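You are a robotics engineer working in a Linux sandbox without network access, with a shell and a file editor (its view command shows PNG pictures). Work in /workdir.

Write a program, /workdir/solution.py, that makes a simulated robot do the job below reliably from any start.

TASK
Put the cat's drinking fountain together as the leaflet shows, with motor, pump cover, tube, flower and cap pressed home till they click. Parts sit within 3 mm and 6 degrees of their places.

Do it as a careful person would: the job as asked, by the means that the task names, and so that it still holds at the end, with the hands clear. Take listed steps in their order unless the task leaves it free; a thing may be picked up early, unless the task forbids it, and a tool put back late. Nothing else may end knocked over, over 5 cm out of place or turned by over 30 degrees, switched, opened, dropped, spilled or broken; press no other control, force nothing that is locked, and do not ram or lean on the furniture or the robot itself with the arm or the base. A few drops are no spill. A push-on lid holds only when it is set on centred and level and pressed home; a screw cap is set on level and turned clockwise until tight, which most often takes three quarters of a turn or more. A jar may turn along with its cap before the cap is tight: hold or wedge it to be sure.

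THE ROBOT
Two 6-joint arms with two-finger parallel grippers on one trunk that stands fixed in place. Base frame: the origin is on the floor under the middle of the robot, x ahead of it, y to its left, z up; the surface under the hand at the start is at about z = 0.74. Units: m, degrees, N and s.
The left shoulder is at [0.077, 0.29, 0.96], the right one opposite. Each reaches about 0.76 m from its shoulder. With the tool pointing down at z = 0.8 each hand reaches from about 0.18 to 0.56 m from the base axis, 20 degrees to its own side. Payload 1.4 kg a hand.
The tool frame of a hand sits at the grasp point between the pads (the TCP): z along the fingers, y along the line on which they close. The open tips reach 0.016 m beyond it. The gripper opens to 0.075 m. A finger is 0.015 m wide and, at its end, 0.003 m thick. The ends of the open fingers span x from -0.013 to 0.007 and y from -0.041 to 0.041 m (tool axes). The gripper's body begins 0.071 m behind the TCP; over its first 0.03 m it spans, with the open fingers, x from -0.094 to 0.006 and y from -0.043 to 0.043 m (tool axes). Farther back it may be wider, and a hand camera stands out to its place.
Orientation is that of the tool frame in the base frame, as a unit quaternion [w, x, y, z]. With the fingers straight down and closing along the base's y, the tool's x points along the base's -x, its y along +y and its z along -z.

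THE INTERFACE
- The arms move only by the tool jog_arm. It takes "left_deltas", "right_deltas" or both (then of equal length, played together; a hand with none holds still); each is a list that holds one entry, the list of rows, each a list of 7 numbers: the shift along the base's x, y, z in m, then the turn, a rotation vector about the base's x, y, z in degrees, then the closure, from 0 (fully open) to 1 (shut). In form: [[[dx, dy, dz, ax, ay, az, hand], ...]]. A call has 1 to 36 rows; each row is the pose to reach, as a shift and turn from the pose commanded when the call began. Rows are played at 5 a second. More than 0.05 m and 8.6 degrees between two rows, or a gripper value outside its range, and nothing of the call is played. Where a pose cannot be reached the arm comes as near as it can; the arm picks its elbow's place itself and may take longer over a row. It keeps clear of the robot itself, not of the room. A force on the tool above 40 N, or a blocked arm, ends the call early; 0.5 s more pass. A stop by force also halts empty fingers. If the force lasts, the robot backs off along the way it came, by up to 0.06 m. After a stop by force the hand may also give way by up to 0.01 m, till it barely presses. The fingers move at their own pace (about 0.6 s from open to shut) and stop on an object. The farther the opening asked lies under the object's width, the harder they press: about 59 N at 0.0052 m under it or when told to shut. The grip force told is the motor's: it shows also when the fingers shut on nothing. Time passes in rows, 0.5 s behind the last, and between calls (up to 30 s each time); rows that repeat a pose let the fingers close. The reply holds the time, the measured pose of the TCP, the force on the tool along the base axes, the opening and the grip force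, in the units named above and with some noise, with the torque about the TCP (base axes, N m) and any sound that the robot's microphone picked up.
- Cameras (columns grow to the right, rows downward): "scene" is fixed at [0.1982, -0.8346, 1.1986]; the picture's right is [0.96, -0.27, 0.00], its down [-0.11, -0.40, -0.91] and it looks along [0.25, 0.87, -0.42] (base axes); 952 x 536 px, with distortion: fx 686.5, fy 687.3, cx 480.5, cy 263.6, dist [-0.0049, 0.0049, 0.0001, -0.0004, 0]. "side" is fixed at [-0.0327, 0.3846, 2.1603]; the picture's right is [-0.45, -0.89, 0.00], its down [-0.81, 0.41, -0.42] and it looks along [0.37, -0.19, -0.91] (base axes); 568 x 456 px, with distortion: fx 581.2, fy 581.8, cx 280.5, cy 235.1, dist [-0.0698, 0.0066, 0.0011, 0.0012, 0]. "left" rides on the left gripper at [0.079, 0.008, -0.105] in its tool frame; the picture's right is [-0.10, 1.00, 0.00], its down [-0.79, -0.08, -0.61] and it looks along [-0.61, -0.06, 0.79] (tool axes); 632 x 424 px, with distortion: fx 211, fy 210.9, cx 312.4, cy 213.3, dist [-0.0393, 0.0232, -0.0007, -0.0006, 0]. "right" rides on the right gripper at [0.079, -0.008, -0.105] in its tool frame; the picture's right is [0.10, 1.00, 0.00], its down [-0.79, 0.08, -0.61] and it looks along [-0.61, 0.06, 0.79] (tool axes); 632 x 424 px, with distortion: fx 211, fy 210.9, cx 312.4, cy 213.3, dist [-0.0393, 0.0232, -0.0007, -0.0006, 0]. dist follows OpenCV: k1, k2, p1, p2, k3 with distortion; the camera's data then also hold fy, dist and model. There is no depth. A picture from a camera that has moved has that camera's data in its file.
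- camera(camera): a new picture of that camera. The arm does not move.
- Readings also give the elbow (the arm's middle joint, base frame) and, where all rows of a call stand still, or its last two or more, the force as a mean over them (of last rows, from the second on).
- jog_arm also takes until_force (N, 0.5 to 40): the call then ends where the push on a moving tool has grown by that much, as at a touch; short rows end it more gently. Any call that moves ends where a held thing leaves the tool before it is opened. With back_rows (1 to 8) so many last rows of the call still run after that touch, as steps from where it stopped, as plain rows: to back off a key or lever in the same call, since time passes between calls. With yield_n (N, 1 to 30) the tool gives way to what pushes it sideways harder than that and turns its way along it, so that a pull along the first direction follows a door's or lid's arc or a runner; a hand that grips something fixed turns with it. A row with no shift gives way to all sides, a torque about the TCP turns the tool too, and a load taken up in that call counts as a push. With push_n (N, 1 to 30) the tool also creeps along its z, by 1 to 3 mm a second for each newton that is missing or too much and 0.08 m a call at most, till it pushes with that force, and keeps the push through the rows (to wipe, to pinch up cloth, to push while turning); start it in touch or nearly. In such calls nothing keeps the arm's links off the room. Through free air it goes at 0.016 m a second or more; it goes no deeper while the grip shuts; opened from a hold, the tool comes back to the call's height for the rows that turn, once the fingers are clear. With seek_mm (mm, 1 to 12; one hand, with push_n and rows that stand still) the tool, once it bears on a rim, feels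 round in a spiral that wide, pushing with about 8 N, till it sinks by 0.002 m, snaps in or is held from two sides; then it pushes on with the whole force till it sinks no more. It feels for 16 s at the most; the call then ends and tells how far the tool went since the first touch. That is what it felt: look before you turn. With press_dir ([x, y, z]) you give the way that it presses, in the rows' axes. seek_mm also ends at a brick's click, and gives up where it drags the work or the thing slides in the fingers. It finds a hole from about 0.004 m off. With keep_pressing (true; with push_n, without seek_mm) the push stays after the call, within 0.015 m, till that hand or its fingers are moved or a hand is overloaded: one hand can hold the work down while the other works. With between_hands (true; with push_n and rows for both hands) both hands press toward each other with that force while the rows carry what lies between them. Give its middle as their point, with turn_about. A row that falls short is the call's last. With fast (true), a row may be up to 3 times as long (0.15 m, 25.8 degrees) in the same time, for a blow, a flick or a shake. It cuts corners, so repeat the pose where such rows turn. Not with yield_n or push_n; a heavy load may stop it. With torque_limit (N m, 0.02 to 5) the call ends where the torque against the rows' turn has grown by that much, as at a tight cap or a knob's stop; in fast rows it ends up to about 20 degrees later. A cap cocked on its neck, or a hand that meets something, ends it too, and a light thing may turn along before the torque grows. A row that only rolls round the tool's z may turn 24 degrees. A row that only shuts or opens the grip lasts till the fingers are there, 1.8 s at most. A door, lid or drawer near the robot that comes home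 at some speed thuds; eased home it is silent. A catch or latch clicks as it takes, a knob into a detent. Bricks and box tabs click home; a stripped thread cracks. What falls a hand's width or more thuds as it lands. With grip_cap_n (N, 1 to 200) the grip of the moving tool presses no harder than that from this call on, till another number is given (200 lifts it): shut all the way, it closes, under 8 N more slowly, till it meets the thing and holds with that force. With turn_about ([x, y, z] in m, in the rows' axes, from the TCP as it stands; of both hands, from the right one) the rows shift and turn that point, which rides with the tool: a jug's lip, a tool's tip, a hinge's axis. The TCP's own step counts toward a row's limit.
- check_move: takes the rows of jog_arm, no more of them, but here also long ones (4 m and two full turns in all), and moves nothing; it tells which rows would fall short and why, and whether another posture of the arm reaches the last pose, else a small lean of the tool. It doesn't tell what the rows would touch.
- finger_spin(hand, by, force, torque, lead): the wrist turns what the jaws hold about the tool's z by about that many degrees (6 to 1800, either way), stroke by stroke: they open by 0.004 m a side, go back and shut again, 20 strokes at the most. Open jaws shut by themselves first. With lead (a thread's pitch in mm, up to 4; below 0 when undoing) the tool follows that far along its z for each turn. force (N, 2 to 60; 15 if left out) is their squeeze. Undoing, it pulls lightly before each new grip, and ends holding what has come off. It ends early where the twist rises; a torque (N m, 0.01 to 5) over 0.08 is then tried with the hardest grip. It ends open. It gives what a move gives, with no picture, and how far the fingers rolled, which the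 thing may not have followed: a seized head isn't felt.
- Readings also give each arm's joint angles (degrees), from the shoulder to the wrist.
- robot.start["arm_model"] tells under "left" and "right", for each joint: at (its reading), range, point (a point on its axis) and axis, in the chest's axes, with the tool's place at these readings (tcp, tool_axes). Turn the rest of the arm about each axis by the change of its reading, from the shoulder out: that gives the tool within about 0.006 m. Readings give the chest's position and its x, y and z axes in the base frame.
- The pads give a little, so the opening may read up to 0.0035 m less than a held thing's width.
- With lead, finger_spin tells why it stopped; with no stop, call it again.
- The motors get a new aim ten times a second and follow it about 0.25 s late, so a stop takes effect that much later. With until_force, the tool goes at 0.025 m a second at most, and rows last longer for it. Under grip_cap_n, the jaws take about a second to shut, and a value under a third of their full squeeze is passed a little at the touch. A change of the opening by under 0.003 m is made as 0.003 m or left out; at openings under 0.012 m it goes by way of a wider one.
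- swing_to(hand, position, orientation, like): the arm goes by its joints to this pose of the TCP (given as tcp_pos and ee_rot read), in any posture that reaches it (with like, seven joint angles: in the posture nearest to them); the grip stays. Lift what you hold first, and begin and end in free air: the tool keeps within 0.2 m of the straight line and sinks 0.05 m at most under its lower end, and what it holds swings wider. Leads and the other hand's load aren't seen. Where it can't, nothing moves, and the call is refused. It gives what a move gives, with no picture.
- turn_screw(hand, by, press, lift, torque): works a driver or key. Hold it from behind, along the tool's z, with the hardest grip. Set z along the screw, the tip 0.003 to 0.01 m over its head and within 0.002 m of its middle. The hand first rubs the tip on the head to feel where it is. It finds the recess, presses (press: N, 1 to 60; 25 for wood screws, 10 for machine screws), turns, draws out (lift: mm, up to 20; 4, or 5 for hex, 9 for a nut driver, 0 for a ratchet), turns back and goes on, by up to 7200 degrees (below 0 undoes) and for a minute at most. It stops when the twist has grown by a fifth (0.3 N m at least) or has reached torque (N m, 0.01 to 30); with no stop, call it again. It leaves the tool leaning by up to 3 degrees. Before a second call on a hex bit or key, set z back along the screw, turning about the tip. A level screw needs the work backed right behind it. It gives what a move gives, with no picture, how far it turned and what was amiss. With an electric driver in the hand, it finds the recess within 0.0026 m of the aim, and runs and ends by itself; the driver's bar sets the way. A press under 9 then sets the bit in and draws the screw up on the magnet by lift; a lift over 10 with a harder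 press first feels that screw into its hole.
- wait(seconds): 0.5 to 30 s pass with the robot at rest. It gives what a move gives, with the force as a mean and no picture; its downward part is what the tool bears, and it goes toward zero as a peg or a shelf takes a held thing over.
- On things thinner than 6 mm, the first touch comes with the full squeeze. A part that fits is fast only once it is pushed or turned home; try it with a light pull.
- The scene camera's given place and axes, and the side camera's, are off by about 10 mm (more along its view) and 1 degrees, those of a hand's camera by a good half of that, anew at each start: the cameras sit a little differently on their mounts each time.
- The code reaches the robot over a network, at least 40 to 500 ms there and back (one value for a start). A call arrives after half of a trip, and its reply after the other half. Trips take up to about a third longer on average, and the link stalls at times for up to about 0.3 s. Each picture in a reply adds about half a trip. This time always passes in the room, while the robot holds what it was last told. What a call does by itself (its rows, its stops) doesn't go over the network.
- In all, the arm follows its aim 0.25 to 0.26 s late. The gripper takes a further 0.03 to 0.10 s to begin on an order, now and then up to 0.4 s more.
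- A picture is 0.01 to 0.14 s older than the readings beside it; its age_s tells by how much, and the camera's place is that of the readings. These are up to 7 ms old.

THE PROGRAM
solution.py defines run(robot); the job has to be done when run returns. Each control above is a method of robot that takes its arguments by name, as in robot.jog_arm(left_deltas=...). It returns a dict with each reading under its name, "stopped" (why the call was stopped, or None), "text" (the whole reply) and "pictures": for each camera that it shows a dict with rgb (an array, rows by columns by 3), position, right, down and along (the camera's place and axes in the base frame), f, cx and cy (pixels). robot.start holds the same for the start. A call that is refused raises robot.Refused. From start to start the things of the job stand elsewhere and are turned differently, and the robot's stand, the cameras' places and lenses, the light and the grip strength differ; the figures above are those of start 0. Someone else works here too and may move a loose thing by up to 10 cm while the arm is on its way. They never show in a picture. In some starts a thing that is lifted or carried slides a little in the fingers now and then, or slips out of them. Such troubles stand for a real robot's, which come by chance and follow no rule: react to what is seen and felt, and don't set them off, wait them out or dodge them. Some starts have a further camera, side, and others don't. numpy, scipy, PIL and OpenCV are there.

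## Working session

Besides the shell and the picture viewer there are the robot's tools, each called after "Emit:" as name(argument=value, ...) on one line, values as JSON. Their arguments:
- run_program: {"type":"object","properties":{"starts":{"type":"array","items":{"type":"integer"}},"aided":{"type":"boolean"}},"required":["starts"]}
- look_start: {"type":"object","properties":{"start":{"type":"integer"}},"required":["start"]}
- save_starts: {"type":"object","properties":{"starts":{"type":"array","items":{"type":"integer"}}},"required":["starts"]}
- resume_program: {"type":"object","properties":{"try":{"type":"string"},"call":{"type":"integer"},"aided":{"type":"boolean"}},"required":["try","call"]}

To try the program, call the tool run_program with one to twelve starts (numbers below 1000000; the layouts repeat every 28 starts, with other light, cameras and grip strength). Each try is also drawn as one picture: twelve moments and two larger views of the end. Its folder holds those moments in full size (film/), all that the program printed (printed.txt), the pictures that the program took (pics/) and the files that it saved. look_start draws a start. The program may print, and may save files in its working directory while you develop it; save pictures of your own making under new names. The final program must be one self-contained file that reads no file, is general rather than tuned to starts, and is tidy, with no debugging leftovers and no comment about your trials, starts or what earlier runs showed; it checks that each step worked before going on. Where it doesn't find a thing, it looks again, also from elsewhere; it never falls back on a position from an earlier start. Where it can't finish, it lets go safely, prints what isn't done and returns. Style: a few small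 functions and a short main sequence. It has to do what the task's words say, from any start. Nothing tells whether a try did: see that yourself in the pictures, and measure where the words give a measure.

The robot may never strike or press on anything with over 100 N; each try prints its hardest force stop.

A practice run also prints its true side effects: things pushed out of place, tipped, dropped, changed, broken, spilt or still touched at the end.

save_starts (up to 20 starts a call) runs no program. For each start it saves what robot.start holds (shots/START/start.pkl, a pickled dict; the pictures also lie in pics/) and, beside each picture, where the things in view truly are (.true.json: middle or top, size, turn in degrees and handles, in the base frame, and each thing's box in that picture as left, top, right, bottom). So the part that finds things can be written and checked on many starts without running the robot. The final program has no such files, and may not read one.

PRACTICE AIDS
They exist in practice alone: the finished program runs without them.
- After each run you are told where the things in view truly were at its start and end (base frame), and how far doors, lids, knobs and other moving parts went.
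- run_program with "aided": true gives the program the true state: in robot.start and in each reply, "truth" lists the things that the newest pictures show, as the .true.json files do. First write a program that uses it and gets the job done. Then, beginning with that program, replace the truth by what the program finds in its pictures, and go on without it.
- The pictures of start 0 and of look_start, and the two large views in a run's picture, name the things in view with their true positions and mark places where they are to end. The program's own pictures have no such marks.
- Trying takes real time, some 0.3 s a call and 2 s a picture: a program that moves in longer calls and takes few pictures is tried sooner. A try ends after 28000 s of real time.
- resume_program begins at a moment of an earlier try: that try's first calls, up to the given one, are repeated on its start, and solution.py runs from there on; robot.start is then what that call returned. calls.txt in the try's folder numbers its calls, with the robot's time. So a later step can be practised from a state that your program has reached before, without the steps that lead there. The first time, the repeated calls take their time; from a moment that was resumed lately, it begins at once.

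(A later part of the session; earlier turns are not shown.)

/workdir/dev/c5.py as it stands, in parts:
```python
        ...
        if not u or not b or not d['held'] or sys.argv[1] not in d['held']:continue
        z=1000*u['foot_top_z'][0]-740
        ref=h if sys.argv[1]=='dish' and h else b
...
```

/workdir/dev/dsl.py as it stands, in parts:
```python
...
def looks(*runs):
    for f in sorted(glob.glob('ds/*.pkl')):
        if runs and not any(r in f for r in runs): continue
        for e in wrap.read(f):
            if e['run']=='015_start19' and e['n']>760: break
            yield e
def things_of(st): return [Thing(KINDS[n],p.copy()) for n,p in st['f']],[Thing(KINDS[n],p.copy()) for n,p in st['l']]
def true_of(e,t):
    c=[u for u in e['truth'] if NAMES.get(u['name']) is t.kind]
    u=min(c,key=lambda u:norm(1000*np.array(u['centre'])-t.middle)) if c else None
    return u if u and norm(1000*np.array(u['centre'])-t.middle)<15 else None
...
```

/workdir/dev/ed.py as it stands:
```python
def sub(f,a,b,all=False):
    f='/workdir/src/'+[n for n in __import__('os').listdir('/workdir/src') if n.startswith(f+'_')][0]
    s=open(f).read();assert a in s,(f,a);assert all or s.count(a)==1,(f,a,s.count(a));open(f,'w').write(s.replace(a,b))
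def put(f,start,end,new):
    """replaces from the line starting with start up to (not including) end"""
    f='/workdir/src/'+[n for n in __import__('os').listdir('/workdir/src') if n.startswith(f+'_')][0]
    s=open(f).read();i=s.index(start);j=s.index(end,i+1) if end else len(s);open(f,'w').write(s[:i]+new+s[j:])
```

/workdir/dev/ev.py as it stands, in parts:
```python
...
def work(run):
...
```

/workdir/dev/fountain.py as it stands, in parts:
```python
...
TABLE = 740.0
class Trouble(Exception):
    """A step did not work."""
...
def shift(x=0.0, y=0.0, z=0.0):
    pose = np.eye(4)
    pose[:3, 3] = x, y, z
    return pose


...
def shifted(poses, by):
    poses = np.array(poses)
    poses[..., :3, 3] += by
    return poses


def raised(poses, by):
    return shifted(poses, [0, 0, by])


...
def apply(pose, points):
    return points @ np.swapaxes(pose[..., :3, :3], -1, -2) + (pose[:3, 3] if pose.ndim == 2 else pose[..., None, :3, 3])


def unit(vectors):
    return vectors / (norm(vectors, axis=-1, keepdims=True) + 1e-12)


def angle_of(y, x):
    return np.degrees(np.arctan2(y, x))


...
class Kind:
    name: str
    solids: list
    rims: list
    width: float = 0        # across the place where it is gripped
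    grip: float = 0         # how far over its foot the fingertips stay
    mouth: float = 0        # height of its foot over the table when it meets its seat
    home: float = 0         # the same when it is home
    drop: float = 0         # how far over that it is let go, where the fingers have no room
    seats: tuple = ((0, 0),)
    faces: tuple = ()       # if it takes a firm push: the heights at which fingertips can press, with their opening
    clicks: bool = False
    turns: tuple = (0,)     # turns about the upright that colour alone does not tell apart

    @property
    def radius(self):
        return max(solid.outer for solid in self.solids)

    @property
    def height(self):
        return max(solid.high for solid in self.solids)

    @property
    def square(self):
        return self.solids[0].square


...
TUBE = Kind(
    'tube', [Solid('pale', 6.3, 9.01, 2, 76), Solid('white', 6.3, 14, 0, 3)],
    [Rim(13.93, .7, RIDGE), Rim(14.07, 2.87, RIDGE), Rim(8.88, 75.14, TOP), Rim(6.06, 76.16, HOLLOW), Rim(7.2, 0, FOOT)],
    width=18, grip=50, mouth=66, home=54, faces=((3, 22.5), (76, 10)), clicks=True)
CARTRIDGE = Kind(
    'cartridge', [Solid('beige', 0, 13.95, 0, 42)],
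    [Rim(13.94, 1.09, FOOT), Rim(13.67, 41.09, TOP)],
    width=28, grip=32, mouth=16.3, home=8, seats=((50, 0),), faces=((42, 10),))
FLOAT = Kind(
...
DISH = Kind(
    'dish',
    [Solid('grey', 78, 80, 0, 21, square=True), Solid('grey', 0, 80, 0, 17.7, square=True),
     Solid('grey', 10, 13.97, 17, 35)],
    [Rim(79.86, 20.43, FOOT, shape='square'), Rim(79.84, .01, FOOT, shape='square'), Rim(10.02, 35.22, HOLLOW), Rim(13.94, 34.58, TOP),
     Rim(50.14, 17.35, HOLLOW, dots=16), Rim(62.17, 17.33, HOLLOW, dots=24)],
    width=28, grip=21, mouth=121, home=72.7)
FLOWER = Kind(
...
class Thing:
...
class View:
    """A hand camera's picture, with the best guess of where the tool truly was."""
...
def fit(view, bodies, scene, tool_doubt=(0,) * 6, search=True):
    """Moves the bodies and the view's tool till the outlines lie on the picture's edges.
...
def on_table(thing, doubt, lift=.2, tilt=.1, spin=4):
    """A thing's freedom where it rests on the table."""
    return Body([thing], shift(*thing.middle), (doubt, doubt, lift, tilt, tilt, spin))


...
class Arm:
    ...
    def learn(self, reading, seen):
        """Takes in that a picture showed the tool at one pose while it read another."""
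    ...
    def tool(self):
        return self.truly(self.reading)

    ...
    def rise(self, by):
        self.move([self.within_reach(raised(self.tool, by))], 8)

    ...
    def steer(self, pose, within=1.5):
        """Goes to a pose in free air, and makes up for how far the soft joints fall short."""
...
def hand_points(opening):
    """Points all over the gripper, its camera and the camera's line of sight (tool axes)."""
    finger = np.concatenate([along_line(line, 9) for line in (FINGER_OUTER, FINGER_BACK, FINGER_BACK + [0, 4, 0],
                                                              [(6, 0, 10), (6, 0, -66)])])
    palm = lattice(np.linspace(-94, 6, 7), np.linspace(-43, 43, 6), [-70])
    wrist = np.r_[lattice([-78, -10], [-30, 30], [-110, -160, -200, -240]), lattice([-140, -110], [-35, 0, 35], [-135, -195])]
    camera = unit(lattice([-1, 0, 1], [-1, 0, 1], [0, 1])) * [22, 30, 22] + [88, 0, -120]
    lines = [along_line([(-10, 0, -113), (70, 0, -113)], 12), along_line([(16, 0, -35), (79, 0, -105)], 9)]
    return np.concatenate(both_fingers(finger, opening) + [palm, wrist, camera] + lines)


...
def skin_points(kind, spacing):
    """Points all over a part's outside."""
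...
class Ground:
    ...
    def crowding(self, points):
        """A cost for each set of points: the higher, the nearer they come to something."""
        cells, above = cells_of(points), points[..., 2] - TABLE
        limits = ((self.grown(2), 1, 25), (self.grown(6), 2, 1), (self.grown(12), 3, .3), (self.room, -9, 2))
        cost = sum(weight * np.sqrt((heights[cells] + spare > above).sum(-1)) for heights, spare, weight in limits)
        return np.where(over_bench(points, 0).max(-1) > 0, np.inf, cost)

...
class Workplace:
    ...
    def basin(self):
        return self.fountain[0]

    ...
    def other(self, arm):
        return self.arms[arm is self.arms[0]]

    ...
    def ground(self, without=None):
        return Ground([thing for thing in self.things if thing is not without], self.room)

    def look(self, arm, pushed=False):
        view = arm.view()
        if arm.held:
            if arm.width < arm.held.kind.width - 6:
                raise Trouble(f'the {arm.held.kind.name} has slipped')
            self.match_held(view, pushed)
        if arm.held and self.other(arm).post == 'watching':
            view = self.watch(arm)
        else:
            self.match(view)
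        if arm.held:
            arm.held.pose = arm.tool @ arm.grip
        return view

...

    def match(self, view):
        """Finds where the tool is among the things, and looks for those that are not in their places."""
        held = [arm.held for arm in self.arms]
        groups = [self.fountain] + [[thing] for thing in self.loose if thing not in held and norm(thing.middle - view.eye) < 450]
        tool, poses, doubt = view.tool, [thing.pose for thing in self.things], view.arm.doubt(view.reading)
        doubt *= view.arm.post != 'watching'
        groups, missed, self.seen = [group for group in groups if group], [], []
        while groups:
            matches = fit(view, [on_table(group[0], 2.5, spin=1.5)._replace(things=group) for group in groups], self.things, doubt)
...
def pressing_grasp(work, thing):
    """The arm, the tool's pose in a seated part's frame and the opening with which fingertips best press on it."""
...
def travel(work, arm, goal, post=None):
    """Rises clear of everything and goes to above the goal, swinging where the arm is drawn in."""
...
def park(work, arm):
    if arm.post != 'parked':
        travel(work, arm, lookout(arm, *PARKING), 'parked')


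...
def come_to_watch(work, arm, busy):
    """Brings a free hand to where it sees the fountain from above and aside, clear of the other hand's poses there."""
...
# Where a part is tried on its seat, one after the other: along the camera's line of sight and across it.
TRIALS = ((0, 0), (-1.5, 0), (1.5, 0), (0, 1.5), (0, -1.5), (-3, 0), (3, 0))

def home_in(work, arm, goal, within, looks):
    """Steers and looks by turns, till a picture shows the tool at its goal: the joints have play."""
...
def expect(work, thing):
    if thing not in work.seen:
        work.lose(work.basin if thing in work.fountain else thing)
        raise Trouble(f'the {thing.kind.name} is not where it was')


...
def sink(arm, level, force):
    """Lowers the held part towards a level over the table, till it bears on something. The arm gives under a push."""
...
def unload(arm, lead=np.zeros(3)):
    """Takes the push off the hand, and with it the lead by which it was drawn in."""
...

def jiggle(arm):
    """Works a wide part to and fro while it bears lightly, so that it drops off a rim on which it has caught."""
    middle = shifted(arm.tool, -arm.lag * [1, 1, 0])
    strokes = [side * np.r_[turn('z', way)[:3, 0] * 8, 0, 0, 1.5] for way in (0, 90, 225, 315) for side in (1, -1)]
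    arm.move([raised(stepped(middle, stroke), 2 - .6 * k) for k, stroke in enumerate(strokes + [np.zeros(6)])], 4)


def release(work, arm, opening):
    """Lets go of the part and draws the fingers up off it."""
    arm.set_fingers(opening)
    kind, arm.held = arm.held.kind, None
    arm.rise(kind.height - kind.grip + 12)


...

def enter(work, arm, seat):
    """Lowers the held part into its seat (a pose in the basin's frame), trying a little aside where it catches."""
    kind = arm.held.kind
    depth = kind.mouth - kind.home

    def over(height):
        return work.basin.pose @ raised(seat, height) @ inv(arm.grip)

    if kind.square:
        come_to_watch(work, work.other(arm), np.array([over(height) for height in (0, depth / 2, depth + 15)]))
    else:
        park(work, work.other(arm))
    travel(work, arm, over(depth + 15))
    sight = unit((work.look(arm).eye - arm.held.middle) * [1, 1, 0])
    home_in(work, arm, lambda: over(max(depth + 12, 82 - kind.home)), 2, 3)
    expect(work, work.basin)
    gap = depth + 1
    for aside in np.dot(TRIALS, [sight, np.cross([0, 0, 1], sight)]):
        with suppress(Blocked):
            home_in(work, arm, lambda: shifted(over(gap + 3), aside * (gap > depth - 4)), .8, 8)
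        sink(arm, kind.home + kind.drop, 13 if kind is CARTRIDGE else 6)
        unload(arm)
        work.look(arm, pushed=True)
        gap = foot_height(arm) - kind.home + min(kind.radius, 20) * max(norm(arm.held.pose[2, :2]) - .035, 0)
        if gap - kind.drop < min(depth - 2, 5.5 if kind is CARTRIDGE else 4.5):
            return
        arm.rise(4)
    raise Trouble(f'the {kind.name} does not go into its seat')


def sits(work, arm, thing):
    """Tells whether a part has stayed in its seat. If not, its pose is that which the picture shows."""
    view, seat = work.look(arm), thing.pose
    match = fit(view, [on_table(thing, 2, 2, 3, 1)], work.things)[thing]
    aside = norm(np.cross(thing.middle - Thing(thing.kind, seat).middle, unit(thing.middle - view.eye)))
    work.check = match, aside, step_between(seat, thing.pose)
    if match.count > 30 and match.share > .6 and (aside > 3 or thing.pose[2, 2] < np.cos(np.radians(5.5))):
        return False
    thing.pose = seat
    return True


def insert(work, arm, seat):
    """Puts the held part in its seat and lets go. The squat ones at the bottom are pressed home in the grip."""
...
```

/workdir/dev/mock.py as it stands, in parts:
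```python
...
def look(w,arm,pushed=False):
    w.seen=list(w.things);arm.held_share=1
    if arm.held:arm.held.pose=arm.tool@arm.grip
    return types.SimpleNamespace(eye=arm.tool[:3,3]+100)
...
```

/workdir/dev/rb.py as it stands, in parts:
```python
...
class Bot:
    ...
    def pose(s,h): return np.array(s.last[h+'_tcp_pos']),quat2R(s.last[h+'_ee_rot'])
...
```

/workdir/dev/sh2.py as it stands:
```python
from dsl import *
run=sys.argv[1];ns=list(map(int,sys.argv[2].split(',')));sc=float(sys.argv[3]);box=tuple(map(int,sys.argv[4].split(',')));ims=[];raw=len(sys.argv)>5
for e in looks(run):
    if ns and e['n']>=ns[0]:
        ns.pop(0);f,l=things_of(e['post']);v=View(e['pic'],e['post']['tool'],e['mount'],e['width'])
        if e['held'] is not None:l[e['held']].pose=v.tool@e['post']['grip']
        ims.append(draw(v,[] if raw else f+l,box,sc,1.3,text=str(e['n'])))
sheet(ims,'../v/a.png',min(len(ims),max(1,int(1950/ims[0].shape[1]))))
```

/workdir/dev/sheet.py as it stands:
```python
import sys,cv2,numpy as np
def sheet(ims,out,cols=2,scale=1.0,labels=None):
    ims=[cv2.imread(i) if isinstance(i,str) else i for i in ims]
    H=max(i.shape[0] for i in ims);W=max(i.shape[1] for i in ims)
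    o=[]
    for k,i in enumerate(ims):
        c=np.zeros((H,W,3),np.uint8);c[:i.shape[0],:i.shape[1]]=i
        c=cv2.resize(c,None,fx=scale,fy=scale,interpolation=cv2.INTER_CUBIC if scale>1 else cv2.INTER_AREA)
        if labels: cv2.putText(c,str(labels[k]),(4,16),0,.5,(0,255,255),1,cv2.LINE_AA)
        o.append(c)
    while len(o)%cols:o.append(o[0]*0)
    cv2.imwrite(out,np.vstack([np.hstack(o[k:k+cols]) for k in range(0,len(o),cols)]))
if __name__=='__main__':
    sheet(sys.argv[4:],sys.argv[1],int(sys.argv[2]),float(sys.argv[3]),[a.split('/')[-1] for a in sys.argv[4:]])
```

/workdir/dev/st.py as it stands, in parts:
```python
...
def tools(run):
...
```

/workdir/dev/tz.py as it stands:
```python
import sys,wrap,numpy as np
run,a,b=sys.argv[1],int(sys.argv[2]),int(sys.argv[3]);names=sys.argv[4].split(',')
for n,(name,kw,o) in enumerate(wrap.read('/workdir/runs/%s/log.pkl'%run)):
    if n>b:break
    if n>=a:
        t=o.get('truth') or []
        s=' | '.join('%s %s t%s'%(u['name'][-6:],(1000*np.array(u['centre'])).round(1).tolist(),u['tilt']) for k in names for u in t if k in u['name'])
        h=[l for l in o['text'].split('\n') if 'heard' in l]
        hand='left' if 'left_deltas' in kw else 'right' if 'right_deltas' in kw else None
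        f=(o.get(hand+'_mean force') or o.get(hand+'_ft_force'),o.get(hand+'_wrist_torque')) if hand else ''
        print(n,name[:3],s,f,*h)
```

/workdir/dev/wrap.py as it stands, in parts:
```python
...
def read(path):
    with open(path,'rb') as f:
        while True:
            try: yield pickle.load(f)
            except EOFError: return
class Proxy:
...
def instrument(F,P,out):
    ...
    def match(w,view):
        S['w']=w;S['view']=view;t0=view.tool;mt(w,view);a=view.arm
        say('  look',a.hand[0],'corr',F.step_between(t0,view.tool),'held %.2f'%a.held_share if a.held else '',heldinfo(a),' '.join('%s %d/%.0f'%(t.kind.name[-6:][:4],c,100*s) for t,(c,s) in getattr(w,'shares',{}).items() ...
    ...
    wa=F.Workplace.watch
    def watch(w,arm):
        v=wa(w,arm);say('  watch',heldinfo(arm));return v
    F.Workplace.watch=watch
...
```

View /workdir/v/a.png

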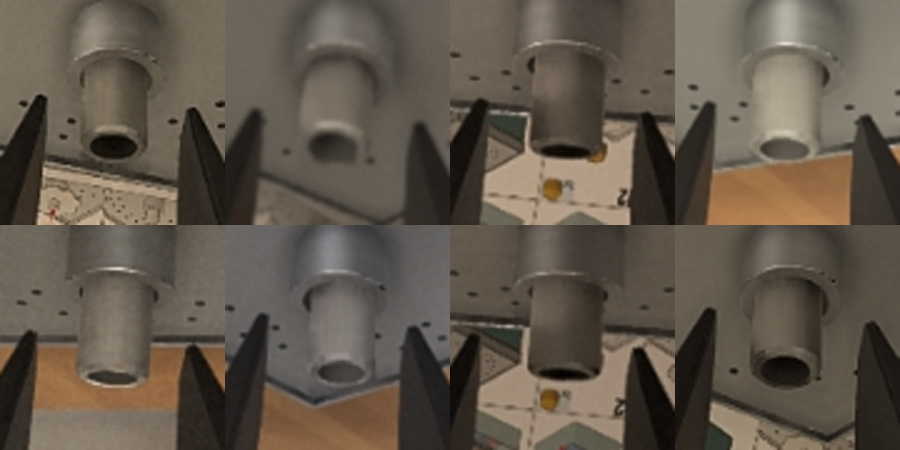

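```bash
cd /workdir/dev; cat > d2.py <<'E'
from dsl import *
R=[]
for e in looks('022','021','019'):
    if not e['other'] or e['held'] is None:continue
    f,l=things_of(e['post']);t=l[e['held']];o=e['other']
    if not t.kind.square:continue
    own=View(e['pic'],e['pre']['tool'].copy(),e['mount'],e['width']);t.pose=own.tool@e['post']['grip']
    if t.pose[2,3]-TABLE+t.kind.height>122 or norm((t.pose-f[0].pose)[:2,3])>8:continue
    u,b=true_of(e,t),true_of(e,f[0])
    if not(u and b):continue
    err=lambda:1000*np.subtract(u['centre'],b['centre'])-(t.middle-f[0].middle)
    v=View(o['pic'],o['post'].copy(),o['mount'],o['width']);p=t.pose.copy();e0=err()
    fit(v,[on_table(t,4,4,1,1.5)],f+l);e1=err();t.pose=p.copy()
    tube=Thing(TUBE,shift(*t.pose[:2,3],TABLE+TUBE.home));m=fit(own,[on_table(tube,.7,4,0,0)],[tube,t])[tube]
    t.pose=raised(t.pose,TABLE+TUBE.home-tube.pose[2,3]);fit(v,[on_table(t,4,.3,1,1.5)],f+l);e2=err()
    print(e['run'][1:],e['n'],t.kind.name[-4:],'z%.0f'%(1000*u['foot_top_z'][0]-740),'%d/%.2f'%m,e1,e2);R.append(np.r_[e1,e2])
print(np.sqrt((np.array(R)**2).mean(0)))
E
python d2.py | tail -48
```

```text
19_start1 1047 lder z59 78/0.78 [ 2.9  6.6 -1.7] [-0.4  5.   0.7]
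19_start1 1365 dish z73 54/0.74 [2.6 1.  2.3] [ 4.1 -0.7  0.9]
21_start12 469 lder z59 57/0.36 [ 0.6 -3.4  1.3] [ 0.4 -2.8  0.6]
21_start12 1021 dish z78 52/0.71 [-4.1  1.1  7.6] [-1.1 -0.4  1.9]
21_start4 586 lder z59 73/0.75 [ 0.5  2.1 -1.1] [0.6 0.5 0.6]
21_start4 779 dish z73 54/0.72 [-1.2  0.5  2.4] [-1.5 -0.8  0.8]
21_start8 578 lder z59 48/0.81 [-0.9 -0.3  3.3] [ 0.4 -5.9  9.6]
21_start8 858 dish z73 55/0.79 [ 0.  -2.2 -0.9] [ 0.1 -1.   0.3]
22_start10 656 lder z59 58/0.70 [-0.2 -0.1  1.3] [-0.2  0.4  0.7]
22_start10 886 dish z73 53/0.66 [ 0.8 -0.3  2.4] [ 0.7 -1.5  1. ]
22_start3 633 lder z59 66/0.77 [-1.1  2.9 -2.8] [-0.8  0.4 -0.4]
22_start3 877 dish z73 40/0.80 [-1.5  1.2  5.3] [ 1.5 -2.3  1. ]
22_start4 586 lder z59 77/0.76 [-0.3  1.5 -2.1] [-0.2 -0.4  0.1]
22_start4 821 dish z75 49/0.67 [ 1.3 -1.7 -0.6] [ 1.4 -1.   0.3]
22_start4 829 dish z78 46/0.73 [ 2.5 -2.1 -0.6] [ 0.4 -1.4  0.5]
22_start4 835 dish z78 46/0.74 [1.2 0.6 2.6] [ 0.7 -1.   0.7]
22_start4 842 dish z82 40/0.67 [0.8 0.2 2.9] [ 0.3 -1.6  0.9]
22_start4 850 dish z73 50/0.71 [3.9 1.6 2.6] [4.  2.  3.2]
22_start5 542 lder z59 59/0.74 [ 1.7 -2.6  0.2] [ 1.7 -2.6  0.2]
22_start5 783 dish z73 59/0.83 [ 3.8 -1.5 -1.2] [4.3 0.3 0.8]
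[2.  2.2 2.8 1.8 2.2 2.4]
```

```bash
cd /workdir/dev; cat > /tmp/e4.py <<'E'
import sys;sys.path.insert(0,'/workdir/dev')
from ed import *
put('j',"def jiggle(","def release(",'')
sub('b',"    drop: float = 0 ","    proud: float = 4.5      # how far over that it may seem to be once it has gone in\n    drop: float = 0 ")
sub('b',"# how far over that it is let go,","# how far over that it is let go,")
sub('b',"home=8, seats=((50, 0),)","home=8, proud=5.5, seats=((50, 0),)")
sub('b',"home=72.7)","home=72.7, proud=1.7)")
sub('h',"view = self.watch(arm)","view = self.watch(arm, view)")
put('h',"    def watch(","    def match(self",'''    def watch(self, arm, own_view):
        """Finds a held part from the other hand, for it hides the fountain from its own."""
        thing, view, lift = arm.held, self.other(arm).view(), 4
        self.match(view)
        if thing.kind is DISH and thing.pose[2, 3] < TABLE + DISH.home + 14:
            # How far the tube stands out of the dish's collar tells the dish's height.
            tube = Thing(TUBE, shift(*thing.pose[:2, 3], TABLE + TUBE.home))
            if fit(own_view, [on_table(tube, .7, 4, 0, 0)], [tube, thing])[tube].share > .5:
                thing.pose, lift = raised(thing.pose, TABLE + TUBE.home - tube.pose[2, 3]), .1
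        if fit(view, [on_table(thing, 4, lift, 1, 1.5)], self.things)[thing].share > .45 or lift < 1:
            arm.learn(arm.reading, thing.pose @ inv(arm.grip))
        return view

''')
put('j',"def enter(","def sits(",'''def ease_toward(arm, goal):
    """Moves a wide part only a little toward its goal, and the dish toward its high side: it may lever the tube out."""
    offset = (goal - arm.tool)[:3, 3] * [1, 1, 0]
    tilt = arm.held.pose[:3, 2] * [1, 1, 0] * (arm.held.kind is DISH)
    arm.steer(shifted(goal, 1.3 * unit(offset - 160 * tilt) - offset), .8)


def gap_left(thing):
    """How far a part's foot is over its home, with what its tilt adds on the high side."""
    radius, level = (thing.kind.radius, .014) if thing.kind.square else (min(thing.kind.radius, 20), .035)
    return thing.pose[2, 3] - TABLE - thing.kind.home + radius * max(norm(thing.pose[2, :2]) - level, 0)


def enter(work, arm, seat):
    """Lowers the held part into its seat (a pose in the basin's frame), trying a little aside where it catches."""
    kind = arm.held.kind
    depth = kind.mouth - kind.home

    def over(height):
        return work.basin.pose @ raised(seat, height) @ inv(arm.grip)

    if kind.square:
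        come_to_watch(work, work.other(arm), np.array([over(height) for height in (0, depth / 2, depth + 15)]))
    else:
        park(work, work.other(arm))
    travel(work, arm, over(depth + 15))
    sight = unit((work.look(arm).eye - arm.held.middle) * [1, 1, 0])
    home_in(work, arm, lambda: over(max(depth + 12, 82 - kind.home)), 2, 3)
    expect(work, work.basin)
    gap = depth + 1
    for trial, aside in enumerate(np.dot(TRIALS, [sight, np.cross([0, 0, 1], sight)])):
        with suppress(Blocked):
            if kind.square and gap < depth - 15:
                ease_toward(arm, over(gap + 3))
            else:
                home_in(work, arm, lambda: shifted(over(gap + 3), aside * (gap > depth - 4)), .8, 8)
        sink(arm, kind.home + kind.drop - 3 * kind.square, 13 if kind is CARTRIDGE else 6)
        unload(arm)
        work.look(arm, pushed=True)
        gap = gap_left(arm.held)
        if gap - kind.drop < min(depth - 2, kind.proud + .25 * trial):
            return
        arm.rise(4)
    raise Trouble(f'the {kind.name} does not go into its seat')


''')
sub('j',"(-3, 0), (3, 0))","(-3, 0), (3, 0), (0, 0))")
E
python /tmp/e4.py; sed -i 's/def watch(w,arm):/def watch(w,arm,own):/; s/v=wa(w,arm);/v=wa(w,arm,own);/' wrap.py; python -c "import lab" && timeout 500 python mock.py 0 4 5 12 2>&1 | tail; grep -n "TROUBLE" ../runs/022_start5/trace.txt | cut -c1-120
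```

```text
The fountain is put together.
0 468 calls 14s
The fountain is put together.
4 396 calls 11s
The fountain is put together.
5 429 calls 11s
The fountain is put together.
12 395 calls 9s
73:#59 TROUBLE Moved something has been moved
1032:#885 TROUBLE Trouble the right hand does not get there
```

```bash
cd /workdir/dev; ./q 022_start5 872 893 130; cat t11.py | head -20
```

```text
#872 l set_fingers [455.9 22.8 898.8] L[1.2 0.6 0.1] F 0.2 w 24.5 
#873 l press_on [456.1 21.7 919.1] L[1. 1.8 -0.1] F -0.5 w 24.5 
#873 NEXT_MOVE cap[505.9 -118.3 747.5] None
#873 plan right lean 20 r 478 joints [23. 47. 90. 20. 92. 6.] to [0. 0. 136.] True
#873 PICK right cap[505.9 -118.3 747.5] [-3.6 -1. 21.6]
#874 l travel [303. 415.5 968.9] L[2.6 0.4 1.] F 0.4 w 24.5 
#875 r travel [502.5 -117.9 872.] L[-0.2 -1.4 -0.4] F -0.4 w 38.2 
#876 r set_fingers [502.5 -117.9 872.] L[0. 0. 0.] F -0.2 w 38.2 
#877 @r [0.2 -1.6 2.7 -0.1 0.2 0.] basi 491/88
#878 r steer [501.1 -115.9 787.6] L[0.8 -1.6 -1.2] F 0.7 w 38.2 
#879 r steer [502.2 -117.5 785.1] L[0.5 -1.5 0.] F -0.1 w 38.2 
#880 @r [-0.7 -0.1 -0.8 -0. 0. 0.] basi 265/89
#881 r steer [503.3 -117.6 763.] L[-0.5 -1.3 -1.8] F 4.9 w 38.2 
#882 r steer [503.8 -116.1 763.2] L[-2.1 -2.5 -3.6] F 6.6 w 38.2 
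#883 r steer [503.7 -115.7 763.1] L[-3.6 -4.2 -5.4] F 8.2 w 38.2 
#884 r steer [503.5 -115.4 762.1] L[-4.8 -6.1 -6.2] F 8.8 w 38.2 
#885 r steer [499.7 -121.1 757.2] L[-2.4 -2.4 -1.8] F 5.5 w 38.2 
#885 TROUBLE Trouble the right hand does not get there
#885 NEXT_MOVE cap[505.9 -116.4 747.6] None
#885 plan right lean 15 r 480 joints [23. 52. 79. 34. 98. 36.] to [0. 0. 136.] True
#885 PICK right cap[505.9 -116.4 747.6] [-2.8 0.7 21.5]
#886 r travel [501.6 -117.6 869.5] L[-0.9 -0.4 0.2] F -0.4 w 38.2 
#887 r set_fingers [501.7 -117.6 869.5] L[-0.1 0. 0.] F -0.3 w 38.2 
#888 @r [0.5 0.6 -1.3 0.5 0.1 -0.] basi 283/85
#889 r steer [500.1 -116.6 787.9] L[1.7 1. -1.5] F 0.5 w 38.2 
#890 r steer [501. -115.8 785.8] L[2.5 1.1 -0.9] F 0.5 w 38.2 
#891 @r [-0. -0.7 1.2 0.1 -0.2 -0.] basi 198/85
#892 r steer [504.7 -115. 760.7] L[0.4 0.7 -0.3] F 0.8 w 38.2 
#893 r steer [501.1 -115.8 759.3] L[1.9 1.2 1.8] F -1.2 w 38.2 
from lab import *
import time
L=pickle.load(open('../layouts.pkl','rb')) if 0 else None
def world(i):
    import json
    st=pickle.load(open(f'../shots/{i}/start.pkl','rb'));w=Workplace(types.SimpleNamespace(start=st));seen={}
    for f in glob.glob(f'../shots/{i}/pics/*.true.json'):
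        for t in json.load(open(f))['things']: seen[t['name'],tuple(t.get('centre',()))]=t
    T=true_things(list(seen.values()));w.fountain=[t for t in T if t.kind is BASIN];w.loose=[t for t in T if t.kind is not BASIN]
    b=w.basin.middle;X,Y=np.meshgrid(np.arange(405*2//2*1+1)*2+119,np.arange(780)*2-781,indexing='ij');X=X[:len(w.table)];Y=Y[:len(w.table)]
    front=min(45*np.floor((b[0]-190-5)/45)+5,min(t.middle[0]-t.kind.radius for t in T)-8)
    w.table=((X>front)&(X<front+520)&(Y<b[1]+680)&~((abs(Y-b[1])<210)&(X>front+335)))|(cv2.dilate(height_map(w.things),disc(14))>0);w.room=room_map(w.table)
    return w
def do(w,t,barred=None):
    o=''
    for _ in range(4):
        m=next_move(w,t,barred)
        if m is None:
            if barred is not None:return o+'FAIL'
            a=w.nearest(t.middle);way=unit((a.base-t.middle)*[1,1,0]);by=(110 if t.kind.square else 230)*way;mg=max(14,60-t.kind.radius)
```

```bash
cd /workdir/dev; python tz.py 022_start5 877 894 bubbler | cut -c1-110 | awk 'NR%2==1'; python sh2.py 022_start5 880,891 2 170,90,470,330
```

```text
877 cam er cap [506.0, -113.0, 748.0] t0 
879 jog er cap [506.0, -113.0, 748.0] t0 ([1.04, 0.4, -0.06], [-0.02, -0.01, 0.0])
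881 jog er cap [506.0, -113.0, 748.0] t0 ([-3.55, -1.48, 4.88], [0.33, -0.28, 0.04])
883 jog er cap [506.0, -113.0, 748.0] t0 ([-1.45, -1.12, 8.19], [0.45, -0.31, 0.09])
885 jog er cap [506.0, -113.0, 748.0] t0 ([-1.28, -0.59, 5.54], [0.03, 0.01, 0.01])
887 jog er cap [506.0, -113.0, 748.0] t0 ([-2.18, -1.17, -0.32], [-0.02, -0.02, 0.02])
889 jog er cap [506.0, -113.0, 748.0] t0 ([0.15, -0.2, 0.53], [0.02, 0.0, -0.02])
891 cam er cap [506.0, -113.0, 748.0] t0 
893 jog er cap [506.0, -113.0, 748.0] t0 ([2.4, 0.89, -1.17], [0.01, 0.03, -0.02])
```

View /workdir/v/a.png

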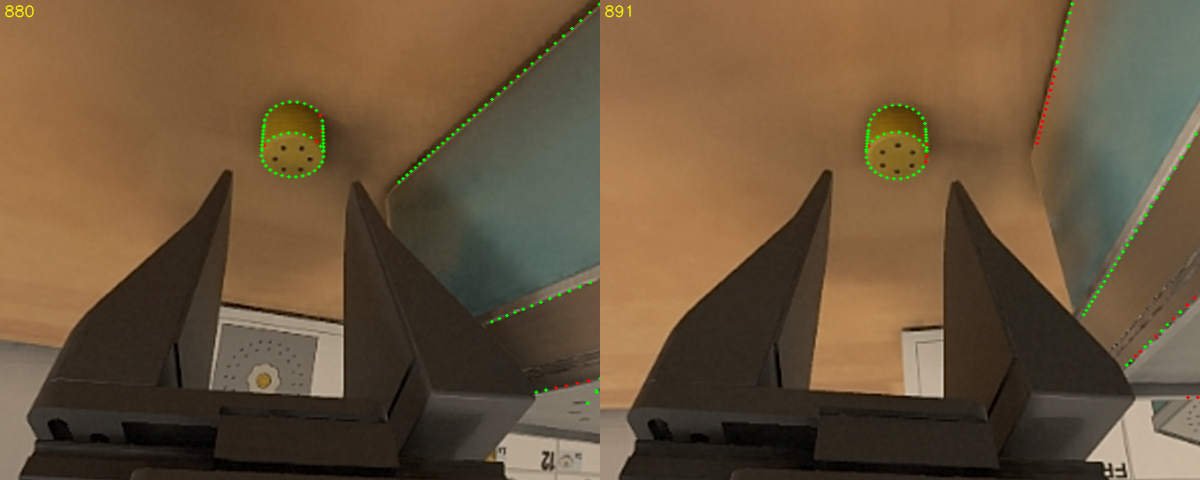

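```bash
cd /workdir/dev; cat > cl.py <<'E'
from lab import *
import st
D=st.tools('022_start5')
for n in (881,882,883,884,885,893):
    d=D[n];T=d['tool'];dish=dict(d['f'])['dish'];S=apply(inv(T)@dish,skin_points(DISH,1.5));H=hand_points(round(d['width']));c=cdist(H,S)
    box=np.maximum.reduce([abs(S[:,1])-43,S[:,2]+71,S[:,0]-6,-94-S[:,0]])
    print(n,'min %.1f'%c.min(),H[c.min(1).argmin()],S[c.min(0).argmin()],'box %.1f'%box.min(),S[box.argmin()],d['W'].round(2)*[1,1,1,100,100,100])
E
python cl.py
```

```text
881 min 12.7 [-44.  43. -70.] [-42.8  50.2 -59.6] box 9.4 [-37.6  52.4 -61.6] [ -3.5  -1.5   4.9  33.  -28.    4. ]
882 min 11.8 [-44.  43. -70.] [-42.9  48.3 -59.6] box 8.5 [-35.1  51.5 -62.5] [ -2.9  -1.5   6.6  38.  -23.    7. ]
883 min 11.3 [-44.  43. -70.] [-41.7  48.2 -60.2] box 8.3 [-35.2  51.  -62.7] [ -1.4  -1.1   8.2  45.  -31.    9. ]
884 min 10.8 [-44.  43. -70.] [-42.2  48.2 -60.7] box 8.0 [-35.7  51.  -63.2] [ -3.7  -2.4   8.8  49.  -32.    4. ]
885 min 9.4 [-60.7  43.  -70. ] [-59.1  46.6 -61.5] box 6.9 [-51.2  49.9 -64.3] [-1.3 -0.6  5.5  3.   1.   1. ]
893 min 6.0 [  6.  43. -70.] [  7.5  48.8 -70.5] box 4.8 [ 10.8  47.8 -80.9] [ 2.4  0.9 -1.2  1.   3.  -2. ]
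```

```bash
cd /workdir/dev; python - <<'E'
from ed import *
sub('g',"np.linspace(-43, 43, 6), [-70])","np.linspace(-46, 46, 6), [-66])")
E
sed -n 20,60p t11.py
```

```text
            a=w.nearest(t.middle);way=unit((a.base-t.middle)*[1,1,0]);by=(110 if t.kind.square else 230)*way;mg=max(14,60-t.kind.radius)
            for u in in_the_way(w,swept(t,by,mg)):
                if u is not t:o+='[%s %s]'%(u.kind.name[-4:],do(w,u,swept(t,by,mg+14)))
            if next_move(w,t) is None:
                try:T=t.pose@dragging_grasp(w,a,t)
                except Trouble:w.loose.append(t);return o+'FAIL'
                o+='DRAG%.0f'%np.degrees(np.arccos(-T[2,2]));t.pose=shifted(t.pose,100*way)
            continue
        o+='%s%.0f'%(m.arm.hand[0],angle_of(-m.grasp[2,0],-m.grasp[2,2]))
        if m.is_seat: t.pose=w.basin.pose@m.place;w.loose.remove(t);w.fountain.append(t);return o
        t.pose=m.place
        if barred is not None and t not in in_the_way(w,barred): return o
    return o+'LOOP'
if __name__=='__main__':
  for i in map(int,sys.argv[1:]):
    w=world(i);t0=time.time();by=basin_shift(w);o=[]
    if by.any():
        area=swept(w.basin,by,14)
        for t in in_the_way(w,area): o.append('(%s %s)'%(t.kind.name[-4:],do(w,t,cv2.dilate(np.uint8(area),disc(14))>0)))
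        try: a,g=wall_grasp(w,by)
        except Trouble: o.append('NOSLIDE')
        w.basin.pose=shifted(w.basin.pose,by)
    for k in STEPS:
        ts=[t for t in w.loose if t.kind is k]
        if ts:
            r=do(w,ts[0]);o.append(k.name[-4:]+':'+r)
            if 'FAIL' in r:w.loose.remove(ts[0])
    print(i,'%.0fs'%(time.time()-t0),by[:2],[round(norm((w.basin.middle-a.base)[:2])) for a in w.arms],' '.join(o),flush=True)
```

```bash
cd /workdir/dev; python - <<'E'
s=open('t11.py').read()
s=s.replace("            if 'FAIL' in r:w.loose.remove(ts[0])\n","""            if 'FAIL' in r:w.loose.remove(ts[0]);continue
            p=w.fountain[-1] if k.faces else w.fountain[5] if k is DISH else None
            if p:
                try:
                    a,g,op=pressing_grasp(w,p);T=raised(p.pose@g,-4);G=w.ground(p);c=G.crowding(apply(T[None],hand_points(op)))[0]
                    o[-1]+='/%s%.0fc%.0f'%(a.hand[0],angle_of(-g[2,0],-g[2,2]),c)+('top' if p.kind is TUBE and op<12 else '')
                except Trouble:o[-1]+='/NOPRESS'
""")
s=s.replace("' '.join(o),flush","' '.join(x for x in o if any(y in x for y in ('FAIL','LOOP','NO','DRAG','idge','tube','dish','ower','cap'))),flush")
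open('t11.py','w').write(s)
E
python -c "import lab"; (python t11.py $(seq 0 13) > o1.txt 2>&1 & python t11.py $(seq 14 27) > o2.txt 2>&1; wait); cat o1.txt o2.txt | cut -c1-170
```

```text
0 11s [-70. -20.] [474, 511] tube:l95r-45l15/l10c3 idge:r20/r10c0 dish:r20/l15c0top ower:r20/l15c0 cap:r20/l15c0
1 8s [-120.   80.] [520, 498] (idge r10) tube:l90r-45r15/r10c3 idge:r15/r10c0 dish:r20/r15c0top ower:r15/r15c0 cap:r15/r20c0
2 7s [-90.  40.] [503, 510] (idge r10) tube:l-45l15/l10c1 idge:r15/r10c0 dish:r20/l15c0top ower:r20/l20c0 cap:r20/l20c0
3 14s [-120.    0.] [483, 530] tube:[loat l0][lter l0]DRAG25l110l-55l15/l10c3 idge:r15/r10c0 lter:[dish r20]DRAG60r35l5 dish:r20/l15c0top ower:r20/l15c0 cap:r20/l15c0
4 9s [-110.   20.] [506, 525] tube:l-45l15/l10c3 idge:r25l15/l10c0 dish:r35/l20c0top ower:r20/l20c0 cap:r20/l20c0
5 8s [-60.  20.] [474, 523] (idge r10) tube:l95r-45l15/l10c3 idge:r15/r10c0 dish:r20/l15c0top ower:l15/l15c0 cap:r20/l15c0
6 8s [-90.   0.] [517, 429] tube:l-50r15/r10c3 idge:r10/r10c0 dish:r40r10/r10c0top ower:r10/r10c0 cap:r10/r15c0
7 8s [-80.   0.] [487, 512] tube:l115r-45r15/l10c4 idge:r15/r10c0 dish:r20/l15c0top ower:r20/l15c0 cap:r20/l15c0
8 9s [-120.   40.] [382, 499] tube:l100r-45l10/l5c3 idge:r20/l5c0 dish:r30/l10c0top ower:r15/l10c0 cap:r15/l10c0
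9 10s [-90. -20.] [505, 500] tube:l110r-45r15/r10c3 idge:r15/r10c0 dish:r40r15/r15c0top ower:r15/r20c0 cap:r-5/r20c0
10 10s [-110.   60.] [516, 578] tube:l105l-55l15/l15c4 idge:r25/l20c0 lder:DRAG35l30 dish:r40/l20c0top ower:r30/l20c0 cap:r30/l20c0
11 9s [-110.   60.] [530, 476] (idge l10) tube:l-55l20/r10c3 idge:r15/r10c0 dish:r50r15/r15c0top ower:r15/r15c0 cap:r15/r15c0
12 7s [0. 0.] [421, 484] tube:r-45l10/r10c3 idge:r10/r10c0 dish:r15/l10c0top ower:r15/l10c0 cap:r25/l10c0
13 6s [-110.   20.] [517, 413] tube:r-45r10/r10c3 idge:r10/r5c0 dish:r15/r10c0top ower:r10/r10c0 cap:r10/r10c0
14 10s [-110.  -20.] [430, 527] tube:l95l-55l10/l5c3 idge:r15/r10c0 dish:r20/l10c0top ower:r20/l10c0 cap:r-5l10/l15c0
15 9s [-110.   20.] [497, 473] tube:r-45r10/r5c3 idge:r10/r10c0 dish:r20/r15c0top ower:r15/r15c0 cap:r15/r15c0
16 9s [-100.    0.] [510, 540] tube:l-120r-45l15/l15c1 idge:r15/r10c0 dish:r45r25/l20c0top ower:l20/l20c0 cap:r25/l20c0
17 6s [-30.  20.] [497, 495] tube:l-45l15/r10c3 idge:r10/r10c0 dish:r15/r15c0top ower:r15/r15c0 cap:l15/r20c0
18 7s [-110.    0.] [527, 415] tube:l-45r10/r10c3 idge:r10/r10c0 dish:r30/r10c0top ower:r10/r10c0 cap:r10/r10c0
19 7s [0. 0.] [439, 547] tube:l-45l10/l5c3 idge:l20/l15c0 dish:r25/l10c0top ower:r25/l10c0 cap:r25/l15c0
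20 9s [-130.    0.] [461, 540] (idge r10) tube:l-95l-45l10/l10c3 idge:r15/r10c0 dish:r30/l15c0top ower:r25/l15c0 cap:r25/l15c0
21 9s [-120. -100.] [629, 519] (idge r10) tube:l-55r20/r15c3 idge:r20/r15c0 dish:r45r20/r20c0top ower:r20/r20c0 cap:r20/r20c0
22 8s [-40.   0.] [509, 535] tube:l-55l15/l15c3 idge:r20/r10c0 dish:r20/l20c0top ower:r25/l20c0 cap:r25/l20c0
23 9s [-100.   20.] [513, 455] (ower l10) tube:l95r-45r10/r10c3 idge:r35r10/l10c0 dish:r10/r15c0top ower:l20/r15c0 cap:r10/r15c0
24 8s [-100.    0.] [545, 471] (ower l10) tube:l-45r10/r10c3 idge:r10/r10c0 dish:r35r15/r15c0top ower:l25/r15c0 cap:r15/r15c0
25 10s [-130.    0.] [504, 448] (idge r10) tube:l100r-45r10/r5c3 idge:r10/r5c0 dish:r15/r10c0top ower:r10/r15c0 cap:r10/r15c0
26 11s [-120.   60.] [513, 588] (tube l110) tube:l100l-55l15/l15c3 idge:r10l15/l10c0 dish:r35/l20c0top ower:r10l20/l20c0 cap:r10l20/l20c0
27 9s [0. 0.] [451, 665] tube:l-55l10/l5c3 idge:l20/l10c0 dish:r15l10/l10c0top ower:l30/l15c0 cap:l10/l15c0
```

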